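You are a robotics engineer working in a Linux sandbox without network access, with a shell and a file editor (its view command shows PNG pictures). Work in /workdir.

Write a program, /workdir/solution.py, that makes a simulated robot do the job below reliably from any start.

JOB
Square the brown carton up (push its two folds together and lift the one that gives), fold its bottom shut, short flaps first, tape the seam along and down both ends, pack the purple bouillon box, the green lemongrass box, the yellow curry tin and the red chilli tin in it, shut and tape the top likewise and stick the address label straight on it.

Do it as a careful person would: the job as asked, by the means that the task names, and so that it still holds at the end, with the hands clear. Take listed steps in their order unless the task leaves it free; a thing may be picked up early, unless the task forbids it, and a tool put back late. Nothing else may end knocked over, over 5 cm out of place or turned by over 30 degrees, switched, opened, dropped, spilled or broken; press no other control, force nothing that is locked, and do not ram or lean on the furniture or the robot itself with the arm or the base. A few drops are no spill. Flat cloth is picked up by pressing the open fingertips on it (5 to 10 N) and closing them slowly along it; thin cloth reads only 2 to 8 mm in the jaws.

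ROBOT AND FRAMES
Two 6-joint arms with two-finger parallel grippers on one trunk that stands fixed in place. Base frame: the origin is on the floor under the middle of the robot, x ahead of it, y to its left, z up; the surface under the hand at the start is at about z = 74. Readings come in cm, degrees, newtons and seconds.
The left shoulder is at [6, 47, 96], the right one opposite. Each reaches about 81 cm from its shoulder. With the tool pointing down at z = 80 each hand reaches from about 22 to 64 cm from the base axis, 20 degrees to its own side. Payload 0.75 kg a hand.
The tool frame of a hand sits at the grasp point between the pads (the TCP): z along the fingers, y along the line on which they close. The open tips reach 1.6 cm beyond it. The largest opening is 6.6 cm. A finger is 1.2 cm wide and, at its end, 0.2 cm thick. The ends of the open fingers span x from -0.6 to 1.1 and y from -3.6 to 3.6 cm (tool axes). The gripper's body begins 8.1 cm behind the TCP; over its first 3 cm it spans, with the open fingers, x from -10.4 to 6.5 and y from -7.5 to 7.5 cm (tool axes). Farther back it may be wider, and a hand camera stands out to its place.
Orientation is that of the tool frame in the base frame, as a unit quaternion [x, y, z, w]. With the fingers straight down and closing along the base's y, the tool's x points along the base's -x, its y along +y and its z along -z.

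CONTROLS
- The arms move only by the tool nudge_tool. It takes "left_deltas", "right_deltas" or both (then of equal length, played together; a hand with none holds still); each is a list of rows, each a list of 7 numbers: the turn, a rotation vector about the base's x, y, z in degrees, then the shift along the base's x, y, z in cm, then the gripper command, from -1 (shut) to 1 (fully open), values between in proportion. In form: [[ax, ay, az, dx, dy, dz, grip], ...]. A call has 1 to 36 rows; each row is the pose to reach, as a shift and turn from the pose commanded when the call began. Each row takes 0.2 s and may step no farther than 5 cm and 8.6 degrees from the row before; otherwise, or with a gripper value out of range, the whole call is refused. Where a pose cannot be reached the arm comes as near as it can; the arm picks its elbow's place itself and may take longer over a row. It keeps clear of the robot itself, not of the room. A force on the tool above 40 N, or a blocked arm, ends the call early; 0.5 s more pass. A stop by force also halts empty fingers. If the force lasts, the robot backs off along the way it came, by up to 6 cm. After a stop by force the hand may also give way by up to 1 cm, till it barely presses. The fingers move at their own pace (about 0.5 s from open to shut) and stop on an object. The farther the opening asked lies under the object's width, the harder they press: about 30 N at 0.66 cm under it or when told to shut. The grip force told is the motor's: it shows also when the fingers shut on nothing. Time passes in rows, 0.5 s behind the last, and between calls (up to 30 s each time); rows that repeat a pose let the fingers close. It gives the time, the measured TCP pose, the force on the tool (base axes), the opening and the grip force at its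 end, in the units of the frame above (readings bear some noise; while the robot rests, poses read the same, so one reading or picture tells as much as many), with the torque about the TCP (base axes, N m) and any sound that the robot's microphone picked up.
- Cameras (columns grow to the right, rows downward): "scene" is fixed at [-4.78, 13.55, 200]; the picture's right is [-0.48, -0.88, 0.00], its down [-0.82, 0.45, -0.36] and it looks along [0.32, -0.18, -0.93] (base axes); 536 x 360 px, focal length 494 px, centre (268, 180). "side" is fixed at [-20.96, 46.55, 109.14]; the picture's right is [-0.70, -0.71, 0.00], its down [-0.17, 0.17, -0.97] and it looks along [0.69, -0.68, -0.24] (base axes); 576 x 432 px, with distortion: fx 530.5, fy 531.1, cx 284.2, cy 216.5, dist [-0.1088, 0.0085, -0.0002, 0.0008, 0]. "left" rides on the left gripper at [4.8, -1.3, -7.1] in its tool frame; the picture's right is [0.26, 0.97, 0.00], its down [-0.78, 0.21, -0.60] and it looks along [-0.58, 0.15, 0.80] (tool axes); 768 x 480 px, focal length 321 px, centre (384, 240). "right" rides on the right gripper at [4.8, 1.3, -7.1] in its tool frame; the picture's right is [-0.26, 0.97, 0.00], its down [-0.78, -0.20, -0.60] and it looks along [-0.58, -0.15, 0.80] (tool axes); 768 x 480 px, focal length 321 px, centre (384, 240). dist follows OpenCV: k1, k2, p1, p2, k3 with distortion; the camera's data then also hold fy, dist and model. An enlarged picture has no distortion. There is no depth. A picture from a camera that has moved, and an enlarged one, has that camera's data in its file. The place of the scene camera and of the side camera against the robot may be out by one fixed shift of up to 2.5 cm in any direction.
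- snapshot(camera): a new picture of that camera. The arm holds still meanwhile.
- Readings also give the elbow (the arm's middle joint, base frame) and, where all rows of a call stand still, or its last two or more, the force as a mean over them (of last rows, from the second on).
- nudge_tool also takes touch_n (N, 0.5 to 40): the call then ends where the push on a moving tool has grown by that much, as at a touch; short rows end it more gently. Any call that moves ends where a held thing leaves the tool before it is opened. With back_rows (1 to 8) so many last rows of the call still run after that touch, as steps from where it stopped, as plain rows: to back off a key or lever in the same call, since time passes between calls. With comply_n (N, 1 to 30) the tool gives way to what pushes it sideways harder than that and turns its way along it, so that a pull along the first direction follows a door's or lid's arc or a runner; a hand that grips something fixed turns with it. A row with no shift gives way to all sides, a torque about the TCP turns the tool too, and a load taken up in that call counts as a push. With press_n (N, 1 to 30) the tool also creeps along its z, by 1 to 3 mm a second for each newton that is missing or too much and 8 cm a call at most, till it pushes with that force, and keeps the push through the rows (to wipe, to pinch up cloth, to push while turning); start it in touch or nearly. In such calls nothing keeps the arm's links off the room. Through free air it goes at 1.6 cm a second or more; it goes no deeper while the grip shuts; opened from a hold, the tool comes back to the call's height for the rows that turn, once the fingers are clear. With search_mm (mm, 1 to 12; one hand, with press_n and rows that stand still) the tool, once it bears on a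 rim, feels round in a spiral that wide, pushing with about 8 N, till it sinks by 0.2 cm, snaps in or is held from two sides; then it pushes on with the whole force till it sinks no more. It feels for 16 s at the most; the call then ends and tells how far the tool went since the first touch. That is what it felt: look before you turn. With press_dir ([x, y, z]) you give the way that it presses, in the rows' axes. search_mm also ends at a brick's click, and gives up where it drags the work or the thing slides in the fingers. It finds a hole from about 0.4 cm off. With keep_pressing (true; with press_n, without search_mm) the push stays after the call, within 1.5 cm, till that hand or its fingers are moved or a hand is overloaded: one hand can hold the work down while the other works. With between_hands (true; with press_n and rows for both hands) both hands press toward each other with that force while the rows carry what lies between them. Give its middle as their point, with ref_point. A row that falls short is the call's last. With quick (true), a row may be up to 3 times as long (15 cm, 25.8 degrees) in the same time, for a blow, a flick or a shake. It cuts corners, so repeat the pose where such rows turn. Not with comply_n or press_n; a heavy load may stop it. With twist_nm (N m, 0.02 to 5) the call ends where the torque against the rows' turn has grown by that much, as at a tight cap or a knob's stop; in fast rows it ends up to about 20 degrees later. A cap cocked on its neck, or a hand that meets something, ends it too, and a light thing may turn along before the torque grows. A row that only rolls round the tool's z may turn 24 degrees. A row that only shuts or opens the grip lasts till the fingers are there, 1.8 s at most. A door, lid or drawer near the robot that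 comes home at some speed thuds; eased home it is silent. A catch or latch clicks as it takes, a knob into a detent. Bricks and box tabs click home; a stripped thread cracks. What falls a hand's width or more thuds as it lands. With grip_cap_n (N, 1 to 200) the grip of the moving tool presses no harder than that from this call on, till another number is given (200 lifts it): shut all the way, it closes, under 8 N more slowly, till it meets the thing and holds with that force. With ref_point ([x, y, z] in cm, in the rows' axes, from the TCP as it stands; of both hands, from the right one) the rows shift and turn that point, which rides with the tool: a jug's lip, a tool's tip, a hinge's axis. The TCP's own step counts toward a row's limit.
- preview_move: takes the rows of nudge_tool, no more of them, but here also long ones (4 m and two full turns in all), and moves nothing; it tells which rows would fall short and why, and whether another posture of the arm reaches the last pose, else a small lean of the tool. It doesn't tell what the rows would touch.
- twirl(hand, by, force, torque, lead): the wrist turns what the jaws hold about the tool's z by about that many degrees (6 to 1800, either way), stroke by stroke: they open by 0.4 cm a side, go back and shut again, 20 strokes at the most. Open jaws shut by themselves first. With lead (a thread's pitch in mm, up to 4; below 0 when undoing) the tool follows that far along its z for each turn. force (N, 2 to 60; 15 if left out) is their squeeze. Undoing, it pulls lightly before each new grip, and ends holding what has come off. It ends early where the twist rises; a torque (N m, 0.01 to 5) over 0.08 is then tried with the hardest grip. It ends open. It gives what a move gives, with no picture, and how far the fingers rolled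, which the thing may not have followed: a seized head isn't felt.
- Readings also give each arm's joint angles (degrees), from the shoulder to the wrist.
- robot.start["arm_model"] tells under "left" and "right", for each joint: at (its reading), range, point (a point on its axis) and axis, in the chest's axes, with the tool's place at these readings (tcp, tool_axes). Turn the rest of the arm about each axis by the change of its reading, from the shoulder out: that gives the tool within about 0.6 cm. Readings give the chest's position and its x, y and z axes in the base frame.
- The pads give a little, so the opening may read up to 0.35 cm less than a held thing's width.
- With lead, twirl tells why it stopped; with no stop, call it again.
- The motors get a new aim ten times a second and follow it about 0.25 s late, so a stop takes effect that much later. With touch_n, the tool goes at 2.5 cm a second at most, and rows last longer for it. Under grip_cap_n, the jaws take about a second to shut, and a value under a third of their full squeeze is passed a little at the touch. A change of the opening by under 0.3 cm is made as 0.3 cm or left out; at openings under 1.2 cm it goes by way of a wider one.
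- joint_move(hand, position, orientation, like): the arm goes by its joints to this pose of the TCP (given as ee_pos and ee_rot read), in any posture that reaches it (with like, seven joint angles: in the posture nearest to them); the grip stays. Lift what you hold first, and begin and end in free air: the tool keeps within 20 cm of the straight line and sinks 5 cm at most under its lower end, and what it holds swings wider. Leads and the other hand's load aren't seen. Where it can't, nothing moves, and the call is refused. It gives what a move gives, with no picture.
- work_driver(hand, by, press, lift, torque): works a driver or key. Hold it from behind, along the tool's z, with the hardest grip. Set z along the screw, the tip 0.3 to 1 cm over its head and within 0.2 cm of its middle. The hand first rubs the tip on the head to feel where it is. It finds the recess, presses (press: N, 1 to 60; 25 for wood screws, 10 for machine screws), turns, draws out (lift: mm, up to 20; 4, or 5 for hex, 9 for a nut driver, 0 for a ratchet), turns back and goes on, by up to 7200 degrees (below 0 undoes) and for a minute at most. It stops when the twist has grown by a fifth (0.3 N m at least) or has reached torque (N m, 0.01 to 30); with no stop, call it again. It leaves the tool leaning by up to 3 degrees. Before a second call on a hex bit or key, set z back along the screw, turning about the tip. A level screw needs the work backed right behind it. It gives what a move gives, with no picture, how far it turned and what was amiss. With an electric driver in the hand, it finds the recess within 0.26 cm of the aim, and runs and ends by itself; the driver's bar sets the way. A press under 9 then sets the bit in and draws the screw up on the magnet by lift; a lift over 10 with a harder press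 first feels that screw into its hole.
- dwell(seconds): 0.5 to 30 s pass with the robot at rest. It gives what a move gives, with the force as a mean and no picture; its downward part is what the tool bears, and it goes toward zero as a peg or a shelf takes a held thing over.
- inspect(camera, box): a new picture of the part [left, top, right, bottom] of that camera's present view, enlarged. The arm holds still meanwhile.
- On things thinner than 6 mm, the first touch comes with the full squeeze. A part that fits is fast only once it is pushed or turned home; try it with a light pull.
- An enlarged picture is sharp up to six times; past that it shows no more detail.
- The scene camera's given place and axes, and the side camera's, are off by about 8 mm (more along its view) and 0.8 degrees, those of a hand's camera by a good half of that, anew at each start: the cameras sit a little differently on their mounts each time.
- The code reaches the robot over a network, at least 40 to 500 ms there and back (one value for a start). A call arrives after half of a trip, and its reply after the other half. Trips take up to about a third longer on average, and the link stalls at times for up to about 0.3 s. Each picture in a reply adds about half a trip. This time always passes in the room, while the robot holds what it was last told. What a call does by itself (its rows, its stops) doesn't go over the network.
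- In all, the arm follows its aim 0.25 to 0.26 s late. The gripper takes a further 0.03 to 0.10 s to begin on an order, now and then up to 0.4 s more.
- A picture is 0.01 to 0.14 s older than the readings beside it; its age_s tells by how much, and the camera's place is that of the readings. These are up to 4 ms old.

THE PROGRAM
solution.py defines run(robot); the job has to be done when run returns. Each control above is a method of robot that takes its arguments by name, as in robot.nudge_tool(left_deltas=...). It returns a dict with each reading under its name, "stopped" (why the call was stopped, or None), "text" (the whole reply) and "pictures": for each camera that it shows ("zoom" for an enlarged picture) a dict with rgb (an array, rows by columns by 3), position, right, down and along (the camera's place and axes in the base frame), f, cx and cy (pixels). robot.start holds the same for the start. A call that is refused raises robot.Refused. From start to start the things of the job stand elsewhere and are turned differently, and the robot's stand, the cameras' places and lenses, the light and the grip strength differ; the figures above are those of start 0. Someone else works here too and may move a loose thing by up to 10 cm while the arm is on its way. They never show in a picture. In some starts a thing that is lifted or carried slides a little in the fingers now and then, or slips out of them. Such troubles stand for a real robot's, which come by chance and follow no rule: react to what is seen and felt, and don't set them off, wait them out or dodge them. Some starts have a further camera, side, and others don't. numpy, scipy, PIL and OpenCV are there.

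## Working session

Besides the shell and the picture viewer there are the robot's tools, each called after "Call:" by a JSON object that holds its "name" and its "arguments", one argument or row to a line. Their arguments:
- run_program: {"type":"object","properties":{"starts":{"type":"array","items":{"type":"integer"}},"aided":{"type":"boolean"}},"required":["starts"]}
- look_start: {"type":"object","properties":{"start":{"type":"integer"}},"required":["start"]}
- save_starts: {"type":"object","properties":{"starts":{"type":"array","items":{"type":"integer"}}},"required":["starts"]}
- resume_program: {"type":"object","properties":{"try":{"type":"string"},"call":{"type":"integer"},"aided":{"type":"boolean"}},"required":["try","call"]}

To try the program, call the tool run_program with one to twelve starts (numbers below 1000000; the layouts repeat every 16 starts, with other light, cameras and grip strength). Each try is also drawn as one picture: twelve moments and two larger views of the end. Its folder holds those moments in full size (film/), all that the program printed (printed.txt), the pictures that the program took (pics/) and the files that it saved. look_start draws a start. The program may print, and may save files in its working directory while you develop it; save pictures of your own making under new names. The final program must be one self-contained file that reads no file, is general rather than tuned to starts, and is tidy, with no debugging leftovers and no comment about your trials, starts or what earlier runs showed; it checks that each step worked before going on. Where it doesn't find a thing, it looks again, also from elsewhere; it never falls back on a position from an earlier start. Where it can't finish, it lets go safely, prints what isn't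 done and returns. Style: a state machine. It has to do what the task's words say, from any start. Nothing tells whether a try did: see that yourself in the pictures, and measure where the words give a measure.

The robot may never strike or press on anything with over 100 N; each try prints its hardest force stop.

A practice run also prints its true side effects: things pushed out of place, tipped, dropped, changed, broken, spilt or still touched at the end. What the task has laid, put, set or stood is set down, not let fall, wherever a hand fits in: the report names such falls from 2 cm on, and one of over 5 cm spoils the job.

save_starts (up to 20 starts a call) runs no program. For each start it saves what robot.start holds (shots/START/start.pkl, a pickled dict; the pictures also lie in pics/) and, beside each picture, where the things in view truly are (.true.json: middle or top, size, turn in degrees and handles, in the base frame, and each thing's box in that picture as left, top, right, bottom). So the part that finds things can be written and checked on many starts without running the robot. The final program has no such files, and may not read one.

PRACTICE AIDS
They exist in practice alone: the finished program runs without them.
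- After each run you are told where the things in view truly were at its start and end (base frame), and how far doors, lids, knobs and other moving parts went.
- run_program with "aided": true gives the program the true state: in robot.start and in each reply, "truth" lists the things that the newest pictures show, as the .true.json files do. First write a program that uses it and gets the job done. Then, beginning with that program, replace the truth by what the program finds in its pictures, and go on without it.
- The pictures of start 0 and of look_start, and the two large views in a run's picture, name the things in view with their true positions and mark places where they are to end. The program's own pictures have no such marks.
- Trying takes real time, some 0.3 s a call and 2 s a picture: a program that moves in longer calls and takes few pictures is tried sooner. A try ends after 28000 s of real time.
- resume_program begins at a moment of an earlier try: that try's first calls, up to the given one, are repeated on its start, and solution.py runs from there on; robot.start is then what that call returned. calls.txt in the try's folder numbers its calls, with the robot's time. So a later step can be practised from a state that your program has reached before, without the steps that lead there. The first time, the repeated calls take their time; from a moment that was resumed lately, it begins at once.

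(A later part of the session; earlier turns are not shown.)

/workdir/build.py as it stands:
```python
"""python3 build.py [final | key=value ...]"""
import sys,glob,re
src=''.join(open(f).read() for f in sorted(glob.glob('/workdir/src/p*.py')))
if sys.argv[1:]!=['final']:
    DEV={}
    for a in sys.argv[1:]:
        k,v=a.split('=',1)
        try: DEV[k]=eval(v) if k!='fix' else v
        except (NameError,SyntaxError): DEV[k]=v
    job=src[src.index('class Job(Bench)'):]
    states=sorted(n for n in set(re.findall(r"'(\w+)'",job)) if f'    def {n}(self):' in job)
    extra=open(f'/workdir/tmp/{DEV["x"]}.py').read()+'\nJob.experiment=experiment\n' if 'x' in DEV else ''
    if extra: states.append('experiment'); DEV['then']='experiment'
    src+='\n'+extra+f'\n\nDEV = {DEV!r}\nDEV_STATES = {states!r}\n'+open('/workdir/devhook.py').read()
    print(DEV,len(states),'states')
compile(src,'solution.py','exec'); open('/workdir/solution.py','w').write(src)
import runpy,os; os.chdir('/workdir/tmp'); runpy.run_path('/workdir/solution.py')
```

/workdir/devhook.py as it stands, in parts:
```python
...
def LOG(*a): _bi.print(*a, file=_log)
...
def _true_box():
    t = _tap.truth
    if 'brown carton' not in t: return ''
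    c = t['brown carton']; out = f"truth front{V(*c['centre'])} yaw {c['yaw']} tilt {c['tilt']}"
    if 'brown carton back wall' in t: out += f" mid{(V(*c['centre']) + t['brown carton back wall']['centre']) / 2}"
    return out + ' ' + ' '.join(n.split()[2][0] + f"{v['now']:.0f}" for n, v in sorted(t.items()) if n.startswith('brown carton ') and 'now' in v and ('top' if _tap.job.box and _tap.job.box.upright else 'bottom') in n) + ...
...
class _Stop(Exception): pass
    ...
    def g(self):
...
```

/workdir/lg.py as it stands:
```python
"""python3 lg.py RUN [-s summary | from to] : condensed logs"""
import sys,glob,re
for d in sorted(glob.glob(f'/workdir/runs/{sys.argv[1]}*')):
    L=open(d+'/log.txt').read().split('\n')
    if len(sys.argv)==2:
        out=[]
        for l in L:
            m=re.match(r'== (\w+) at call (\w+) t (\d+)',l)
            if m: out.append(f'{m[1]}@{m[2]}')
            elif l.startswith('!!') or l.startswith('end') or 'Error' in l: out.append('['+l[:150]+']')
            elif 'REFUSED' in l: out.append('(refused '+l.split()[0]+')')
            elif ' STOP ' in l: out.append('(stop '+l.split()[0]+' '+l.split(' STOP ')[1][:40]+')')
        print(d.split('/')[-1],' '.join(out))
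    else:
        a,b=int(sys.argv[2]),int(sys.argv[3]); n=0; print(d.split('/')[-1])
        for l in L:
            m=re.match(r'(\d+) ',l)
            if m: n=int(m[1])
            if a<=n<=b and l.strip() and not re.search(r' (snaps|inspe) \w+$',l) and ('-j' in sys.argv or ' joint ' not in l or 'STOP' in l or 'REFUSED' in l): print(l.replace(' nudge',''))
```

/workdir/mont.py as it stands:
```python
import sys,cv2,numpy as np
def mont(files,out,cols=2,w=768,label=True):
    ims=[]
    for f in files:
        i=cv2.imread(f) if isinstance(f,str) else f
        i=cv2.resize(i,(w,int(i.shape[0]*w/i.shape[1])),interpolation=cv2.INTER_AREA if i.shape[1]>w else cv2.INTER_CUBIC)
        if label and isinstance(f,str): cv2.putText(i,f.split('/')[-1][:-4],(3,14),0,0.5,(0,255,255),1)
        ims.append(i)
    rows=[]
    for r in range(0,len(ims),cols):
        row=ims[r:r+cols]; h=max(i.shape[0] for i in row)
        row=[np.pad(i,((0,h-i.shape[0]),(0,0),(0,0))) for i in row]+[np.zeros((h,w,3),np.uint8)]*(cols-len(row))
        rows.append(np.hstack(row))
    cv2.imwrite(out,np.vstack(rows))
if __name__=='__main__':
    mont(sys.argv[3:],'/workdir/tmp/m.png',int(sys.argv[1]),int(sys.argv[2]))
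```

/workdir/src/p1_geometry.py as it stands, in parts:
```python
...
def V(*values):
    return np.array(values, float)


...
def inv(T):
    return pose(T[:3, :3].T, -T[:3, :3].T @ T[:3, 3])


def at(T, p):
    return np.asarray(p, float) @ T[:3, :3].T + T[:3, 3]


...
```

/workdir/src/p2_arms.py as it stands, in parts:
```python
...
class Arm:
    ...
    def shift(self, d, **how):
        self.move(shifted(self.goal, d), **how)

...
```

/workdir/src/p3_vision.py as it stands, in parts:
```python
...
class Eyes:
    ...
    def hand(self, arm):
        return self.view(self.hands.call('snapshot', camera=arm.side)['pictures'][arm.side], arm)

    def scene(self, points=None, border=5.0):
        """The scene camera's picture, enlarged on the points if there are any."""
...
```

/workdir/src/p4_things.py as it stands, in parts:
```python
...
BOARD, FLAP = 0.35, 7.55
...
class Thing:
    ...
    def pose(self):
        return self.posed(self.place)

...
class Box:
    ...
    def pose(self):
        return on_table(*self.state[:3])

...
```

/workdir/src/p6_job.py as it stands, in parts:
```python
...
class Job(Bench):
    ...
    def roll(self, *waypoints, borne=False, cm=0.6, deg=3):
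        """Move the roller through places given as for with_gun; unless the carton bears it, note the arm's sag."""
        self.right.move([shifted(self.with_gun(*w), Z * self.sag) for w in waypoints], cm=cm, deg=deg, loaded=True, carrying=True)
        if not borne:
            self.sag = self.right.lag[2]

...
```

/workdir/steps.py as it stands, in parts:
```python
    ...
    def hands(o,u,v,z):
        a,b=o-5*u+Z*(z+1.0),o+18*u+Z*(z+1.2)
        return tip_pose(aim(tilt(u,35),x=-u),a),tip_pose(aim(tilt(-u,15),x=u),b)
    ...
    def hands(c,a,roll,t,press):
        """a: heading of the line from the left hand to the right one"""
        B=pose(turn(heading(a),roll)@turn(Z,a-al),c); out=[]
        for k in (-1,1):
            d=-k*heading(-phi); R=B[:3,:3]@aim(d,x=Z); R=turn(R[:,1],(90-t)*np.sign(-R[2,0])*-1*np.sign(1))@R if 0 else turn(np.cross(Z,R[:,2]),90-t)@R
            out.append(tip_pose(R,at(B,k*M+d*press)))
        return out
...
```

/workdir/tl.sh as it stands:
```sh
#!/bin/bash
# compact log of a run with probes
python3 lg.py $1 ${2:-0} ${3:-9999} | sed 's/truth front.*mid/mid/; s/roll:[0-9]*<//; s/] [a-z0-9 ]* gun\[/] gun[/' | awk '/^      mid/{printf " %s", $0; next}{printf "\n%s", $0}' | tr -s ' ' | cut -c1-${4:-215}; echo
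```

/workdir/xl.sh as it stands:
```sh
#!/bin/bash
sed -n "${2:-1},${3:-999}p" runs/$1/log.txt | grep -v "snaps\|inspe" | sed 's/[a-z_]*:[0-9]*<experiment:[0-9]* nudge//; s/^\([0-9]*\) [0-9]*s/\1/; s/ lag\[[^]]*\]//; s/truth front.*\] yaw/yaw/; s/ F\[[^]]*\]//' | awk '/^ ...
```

```bash
cd /workdir
for s in 32 34 36 38 39; do echo "== $s"; ./tl.sh 093_start$s 0 9999 400 | grep -B1 -A3 "== fetch_gun\|== check_tape" | grep "card share\|==" | sed 's/.*mid/mid/' | awk '{printf "%s | ", $0}' | sed 's/at call//g; s/ t [0-9]* cpu [0-9]*//g' | cut -c1-700; echo; done; python3 mont.py 3 520 $(ls runs/093_start34/*cov.jpg | head -6)
```

```text
== 32
mid[40.5 -15.2 86.6] b90 f90 l90 r95 sq87 | == fetch_gun  264 | == check_tape  309 |  fit 312_074 card share 0.92 n 354 x[41.1 -14.6 -37.9 87.2 90.7 82.8 83.3 90. 2.5 1.7 -2.6 1. ] sd 0.03 | mid[40. -15.2 79.2] b90 f90 l91 r95 sq87 | == fetch_gun  663 | == check_tape  710 |  fit 713_143 card share 0.86 n 237 x[40.5 -15. -39.2 92.5 92.4 87. 90.4 90. 89.9 90. 90. 89.9] sd 0.03 | 

== 34
mid[40.4 -15.8 86.6] b90 f90 l92 r96 sq87 | == fetch_gun  199 | == check_tape  248 |  fit 251_058 card share 0.98 n 246 x[41.3 -15.9 -37.2 87.6 89.4 84.3 93.5 90.1 0.5 0.9 3.1 0.2] sd 0.03 | mid[41.3 -15.5 86.6] b90 f90 l92 r96 sq87 | == fetch_gun  271 | == check_tape  320 |  fit 323_066 card share 0.98 n 258 x[42.3 -15.8 -32.6 87.3 89.4 83.9 92.9 90.3 0.1 0.9 0.1 0.3] sd 0.03 | mid[42.4 -15.3 86.6] b90 f90 l92 r96 sq87 | == fetch_gun  343 | mid[42.4 -15.3 86.6] b90 f90 l92 r96 sq87 | == fetch_gun  361 | mid[42.4 -15.4 86.6] b90 f90 l92 r96 sq87 | == fetch_gun  379 | mid[42.4 -15.4 86.6] b90 f90 l92 r96 sq87 | == fetch_gun  397 | mid[42.4 -15.4 86.6] b90 f90 l92 r96 sq87 | == fetch_gun  415 

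== 36
mid[40.8 -15.8 86.6] b90 f90 l93 r95 sq87 | == fetch_gun  208 | == check_tape  257 |  fit 260_060 card share 0.92 n 291 x[41. -16.1 -38.8 87.6 90.6 85.4 93.6 90. -0.8 -1.6 1.8 -0.3] sd 0.04 | mid[42.1 -14.5 79.2] b90 f90 l90 r92 sq88 | == fetch_gun  579 | == check_tape  628 |  fit 631_127 card share 0.90 n 242 x[42. -14.9 -45.6 92.7 92. 85.3 96.8 90. 90. 90. 89.9 89.8] sd 0.03 | mid[42.5 -14.6 79.2] b90 f90 l93 r92 sq88 | == fetch_gun  651 | == check_tape  700 |  fit 703_135 card share 0.89 n 265 x[42.2 -14.9 -44.8 92.5 91.9 81.5 108.4 90. 90. 90. 89.9 89.8] sd 0.03 | mid[42.6 -14.7 79.2] b90 f90 l92 r92 sq88 | == fetch_gun  723 | == check_tape  772 |  fit 775_143 card share 0.89 n 269 x[42.

== 38
mid[42. -15.4 86.6] b90 f90 l90 r95 sq87 | == fetch_gun  195 | == check_tape  242 |  fit 245_056 card share 0.86 n 204 x[42.4 -15.5 -38.9 87.9 88.7 86.4 89.3 90.3 4.7 -0.5 3.2 1.1] sd 0.04 | mid[41.1 -13.2 79.2] b90 f76 l92 r96 sq87 | == fetch_gun  590 | mid[36.2 -2.1 79.2] b90 f90 l92 r96 sq88 | == fetch_gun  648 | mid[36.2 -2. 79.2] b90 f90 l92 r96 sq88 | == fetch_gun  689 | mid[36.2 -2. 79.2] b90 f90 l92 r96 sq88 | == fetch_gun  730 | mid[36.1 -1.8 79.2] b90 f90 l92 r96 sq88 | == fetch_gun  771 | 

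== 39
mid[41.2 -15.3 86.6] b90 f90 l90 r96 sq87 | == fetch_gun  379 | mid[41.4 -15.2 86.6] b90 f89 l90 r96 sq88 | == fetch_gun  403 | mid[37.9 -11.7 86.6] b90 f90 l91 r96 sq87 | == fetch_gun  463 | == check_tape  509 |  fit 512_112 card share 0.92 n 251 x[38.4 -11.5 -41.1 87.1 91. 82.3 91.6 90. 7.7 -4.1 1.6 2.7] sd 0.04 | mid[40.5 -14.7 79.2] b90 f90 l91 r93 sq87 | == fetch_gun  865 | == check_tape  912 |  fit 915_185 card share 0.86 n 221 x[41.5 -14.7 -40.8 92.5 93.5 87.6 92.6 90. 89.9 90. 89.9 90. ] sd 0.04 | 
```

View /workdir/tmp/m.png

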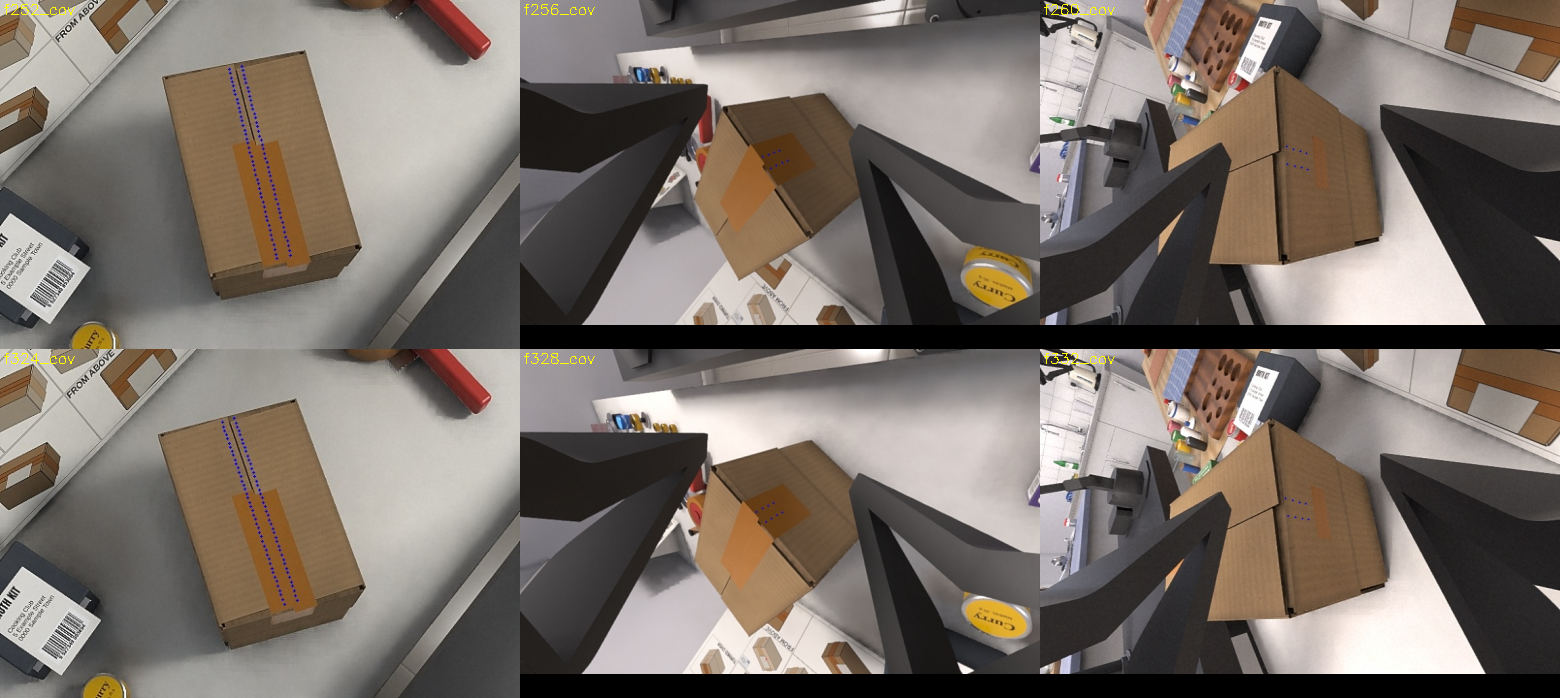

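```bash
cd /workdir && cat > tmp/x4.py <<'EOF'
def experiment(self):
    left, right = self.hands.arms; box = self.box
    end = 11 + BOARD + 1.2
    def truth(tag):
        v = self.eyes.hand(left); cv2.imwrite(f'x_{_tap.n}.jpg', v.rgb[..., ::-1])
        s = self.eyes.scene(box.points, 6); cv2.imwrite(f'y_{_tap.n}.jpg', s.rgb[..., ::-1]); g = _tap.truth.get('red tape gun')
        B = box.pose[:3, :3]
        if g: LOG('      ', tag, 'lag', B.T @ right.lag, 'centre', at(inv(box.pose @ pose(p=Z * box.top)), V(*g['centre'])), 'c-tcp', B.T @ (V(*g['centre']) - right.pose[:3, 3]), g['yaw'], g['tilt'], _true_box())
    truth('start')
    left.shift(-Z * 1.2, cm=1, loaded=True)
    self.roll((end + 2.5, -4, -30), cm=1.5)
    self.roll((end + 1, -4.7, -30), cm=1); truth('free')
    self.roll((end, -4.7, -30, -8.5), cm=0.8)
    self.roll((end, -4.7, -30, -9.5), cm=0.8); truth('bear')
    self.roll((end, -2, -30, -9.5)); truth('up')
    self.roll((end, 0.3, -30, -9.5), borne=True); truth('rim')
    self.roll((end - 0.5, 2.5, -15), (10, 2.2, 5), borne=True, deg=4); truth('over')
    for x in (10, 7, 4, 1, -1):
        self.roll((x, -1, 5), borne=True); truth(x)
EOF
python3 build.py src=093_start34 call=215 state=tape x=x4 troubles=0
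```

```text
{'src': '093_start34', 'call': 215, 'state': 'tape', 'x': 'x4', 'troubles': 0, 'then': 'experiment'} 19 states
```

Call:
{"name": "resume_program", "arguments": {
  "try": "093_start34",
  "call": 215,
  "aided": true
}}

```text
start 34: the program ran to its end; ended at 356 s after 35 calls; force stops 0; side effects: kit carton back bottom is still touched; kit carton front bottom is still touched; kit gun is still touched; picture: runs/097_start34/film.png
truly, at the start (base frame, cm): brown carton middle [41.9, -12.9, 74.2], turned -96.0 degrees; purple bouillon box middle [27.1, 11.5, 75.6], turned -2.0 degrees; brown carton inside top [37.4, -12.4, 81.8], turned -96.0 degrees; green lemongrass box middle [29.8, 23.0, 75.7], turned 155.0 degrees; yellow curry tin middle [44.5, 10.6, 75.9], turned -79.0 degrees; red chilli tin middle [46.4, 19.6, 75.8], turned -160.0 degrees; address label middle [55.1, 8.5, 81.5], turned -84.0 degrees; brown carton front bottom flap middle [33.0, -11.9, 74.2], turned to 0.0 degrees (shut 90.0, open 0.0); brown carton left bottom flap middle [33.8, -8.4, 74.8], turned to 0.0 degrees (shut 90.0, open 0.0); brown carton back bottom flap middle [31.4, -26.8, 75.1], turned to 0.0 degrees (shut 90.0, open 0.0); brown carton left wall middle [42.3, -9.4, 74.8], turned to 2.0 degrees (shut 90.0, open 0.0); blue toothpick holder middle [26.2, 33.5, 76.9], turned -90.0 degrees; brown carton back wall middle [40.2, -27.8, 75.1], turned to 178.0 degrees (shut 90.0, open 0.0); brown carton right bottom flap middle [31.4, -30.3, 74.4], turned to -0.0 degrees (shut 90.0, open 0.0); black pepper shaker middle [33.4, 36.5, 76.8], turned -90.0 degrees; brown carton right wall middle [39.8, -31.3, 74.4], turned to 2.0 degrees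 (shut 90.0, open 0.0)
truly, at the end (base frame, cm): brown carton middle [35.5, -21.1, 86.6], turned -39.0 degrees; purple bouillon box middle [27.1, 11.5, 75.6], turned -2.0 degrees; brown carton inside top [40.4, -15.2, 91.1], turned -39.0 degrees; green lemongrass box middle [29.8, 23.0, 75.7], turned 155.0 degrees; yellow curry tin middle [44.5, 10.6, 75.9], turned -79.0 degrees; red chilli tin middle [46.4, 19.6, 75.8], turned -160.0 degrees; address label middle [55.1, 8.5, 81.5], turned -84.0 degrees; brown carton left bottom flap middle [34.8, -10.9, 91.2], turned to 92.4 degrees (shut 90.0, open 0.0); brown carton front bottom flap middle [37.9, -18.2, 91.7], turned to 90.4 degrees (shut 90.0, open 0.0); brown carton back bottom flap middle [43.3, -12.6, 91.7], turned to 90.5 degrees (shut 90.0, open 0.0); brown carton left wall middle [31.9, -8.3, 86.6], turned to 87.4 degrees (shut 90.0, open 0.0); red tape gun middle [42.1, -17.6, 107.8], turned -61.0 degrees; brown carton back wall middle [45.7, -9.6, 86.6], turned to 92.6 degrees (shut 90.0, open 0.0); brown carton right bottom flap middle [46.5, -19.9, 90.9], turned to 96.1 degrees (shut 90.0, open 0.0); brown carton left top flap middle [31.9, -8.3, 78.1], turned to -0.0 degrees (shut 90.0, open 0.0); brown carton right wall middle [49.3, -22.4, 86.6], turned to 87.4 degrees (shut 90.0, open 0.0)
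truly, parts that move: brown carton front bottom flap turns from 90 (shut) to 0 (open) degrees: 0 at the start, -0.1 to 90.4 on the way, 90.4 at the end; brown carton left bottom flap turns from 90 (shut) to 0 (open) degrees: 0 at the start, 0 to 155.1 on the way, 92.4 at the end; brown carton back bottom flap turns from 90 (shut) to 0 (open) degrees: 0 at the start, -28.9 to 90.5 on the way, 90.5 at the end; brown carton left wall turns from 90 (shut) to 0 (open) degrees: 2 at the start, 2 to 135 on the way, 87.4 at the end; brown carton back wall turns from 90 (shut) to 0 (open) degrees: 178 at the start, 45 to 178 on the way, 92.6 at the end; brown carton right bottom flap turns from 90 (shut) to 0 (open) degrees: -0 at the start, -0.1 to 158.3 on the way, 96.1 at the end; brown carton right wall turns from 90 (shut) to 0 (open) degrees: 2 at the start, 2 to 89.7 on the way, 87.4 at the end; brown carton left top flap turns from 90 (shut) to 0 (open) degrees: 0 at the start, 0 to 0 on the way, -0 at the end
The carton is packed, taped and labelled.
```

```bash
cd /workdir && ./xl.sh 097_start34 | sed 's/ tip\[[^]]*\] a[0-9]*//' | cut -c1-230; ls runs/097_start34/x_*; python3 - <<'EOF'
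import glob,cv2,sys
sys.path.insert(0,'/workdir')
from mont import mont
fs=sorted(glob.glob('/workdir/runs/097_start34/x_*.jpg'))
mont([cv2.imread(f)[150:480,200:570] for f in fs[2:]],'/workdir/tmp/m.png',3,500)
EOF
```

```text
resumed /workdir/runs/093_start34/job_321.7_tape.pkl [ 0. -0. 0.]
== experiment at call 215 t 0 cpu 1 start lag [-0.1 0. 1.5] centre [23.5 0.9 14.8] c-tcp [ 0.8 0.1 -6.3] 165.0 88 yaw -39.0 tilt 90 mid[ 40.4 -15.8 86.6] b90 f90 l92 r96 sq87
218 experiment:1954 nudge L3 w4.49
219 R10 w2.17 M[-7 -25 -13]
220 R3 w2.17 M[-6 -9 17] free lag [-0. 0.2 1.7] centre [24. 0.4 4.9] c-tcp [-2. 0.1 -6.2] 145.0 90 yaw -39.0 tilt 90 mid[ 40.4 -15.8 86.6] b90 f90 l92 r96 sq87
223 R7 w2.35 M[-7 -115 9] | heard: rip
224 R2 w2.42 M[-8 -129 -11] bear lag [-2.4 1.5 1.3] centre [22.4 0.4 5.2] c-tcp [-1.2 0. -6.4] 151.0 89 yaw -39.0 tilt 90 mid[ 40.5 -15.6 86.6] b90 f90 l92 r96 sq87
227 R6 w2.44 M[15 -114 -9] up lag [-2.2 1.1 1.5] centre [22.3 0.8 7.7] c-tcp [-1.2 0. -6.4] 153.0 89 yaw -39.0 tilt 90 mid[ 40.5 -15.6 86.6] b90 f90 l92 r96 sq87
230 R6 w2.44 M[18 -114 -11] rim lag [-2.2 1.1 1.5] centre [22.3 0.8 10.2] c-tcp [-1.2 0. -6.4] 154.0 88 yaw -39.0 tilt 90 mid[ 40.5 -15.6 86.6] b90 f90 l92 r96 sq87
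233 R26 w2.17 M[1 16 3] over lag [-0.1 -0. 1. ] centre [12.8 0.3 17. ] c-tcp [ 1.9 -0.3 -6.2] -76.0 85 yaw -39.0 tilt 90 mid[ 40.4 -15.6 86.6] b90 f90 l92 r96 sq87
236 R7 w2.17 M[-33 19 17] 10 lag [-0.1 -0. -0.9] centre [12.9 0.3 15.7] c-tcp [ 2. -0.3 -6.2] -66.0 87 yaw -39.0 tilt 90 mid[ 40.7 -15.4 86.6] b90 f90 l92 r96 sq87
239 R6 w2.17 M[-4 6 9] 7 lag [-0.3 0.2 -0.9] centre [10.2 0.2 15.8] c-tcp [ 2.1 -0.2 -6.1] -61.0 86 yaw -39.0 tilt 90 mid[ 40.6 -15.4 86.6] b90 f90 l92 r96 sq87
242 R6 w2.17 M[-1 9 12] 4 lag [-0.3 0.2 -0.9] centre [ 7.1 0.1 15.8] c-tcp [ 2.1 -0.2 -6.2] -61.0 87 yaw -39.0 tilt 90 mid[ 40.6 -15.4 86.6] b90 f90 l92 r96 sq87
245 R6 w2.17 M[-4 10 9] | heard: snap 1 lag [-0.3 0.3 -0.9] centre [ 4.2 -0. 15.8] c-tcp [ 2.1 -0.3 -6.2] -61.0 87 
248 R5 w2.17 M[-15 9 5] -1 lag [-0.3 0.2 -0.9] centre [ 2.2 0. 15.8] c-tcp [ 2.1 -0.3 -6.2] -61.0 87 yaw -39.0 tilt 90 mid[ 40.6 -15.4 86.6] b90 f90 l92 r96 sq87
!! The carton is packed, taped and labelled.
end t 356 cpu 1

runs/097_start34/x_216.jpg
runs/097_start34/x_221.jpg
runs/097_start34/x_225.jpg
runs/097_start34/x_228.jpg
runs/097_start34/x_231.jpg
runs/097_start34/x_234.jpg
runs/097_start34/x_237.jpg
runs/097_start34/x_240.jpg
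runs/097_start34/x_243.jpg
runs/097_start34/x_246.jpg
runs/097_start34/x_249.jpg
```

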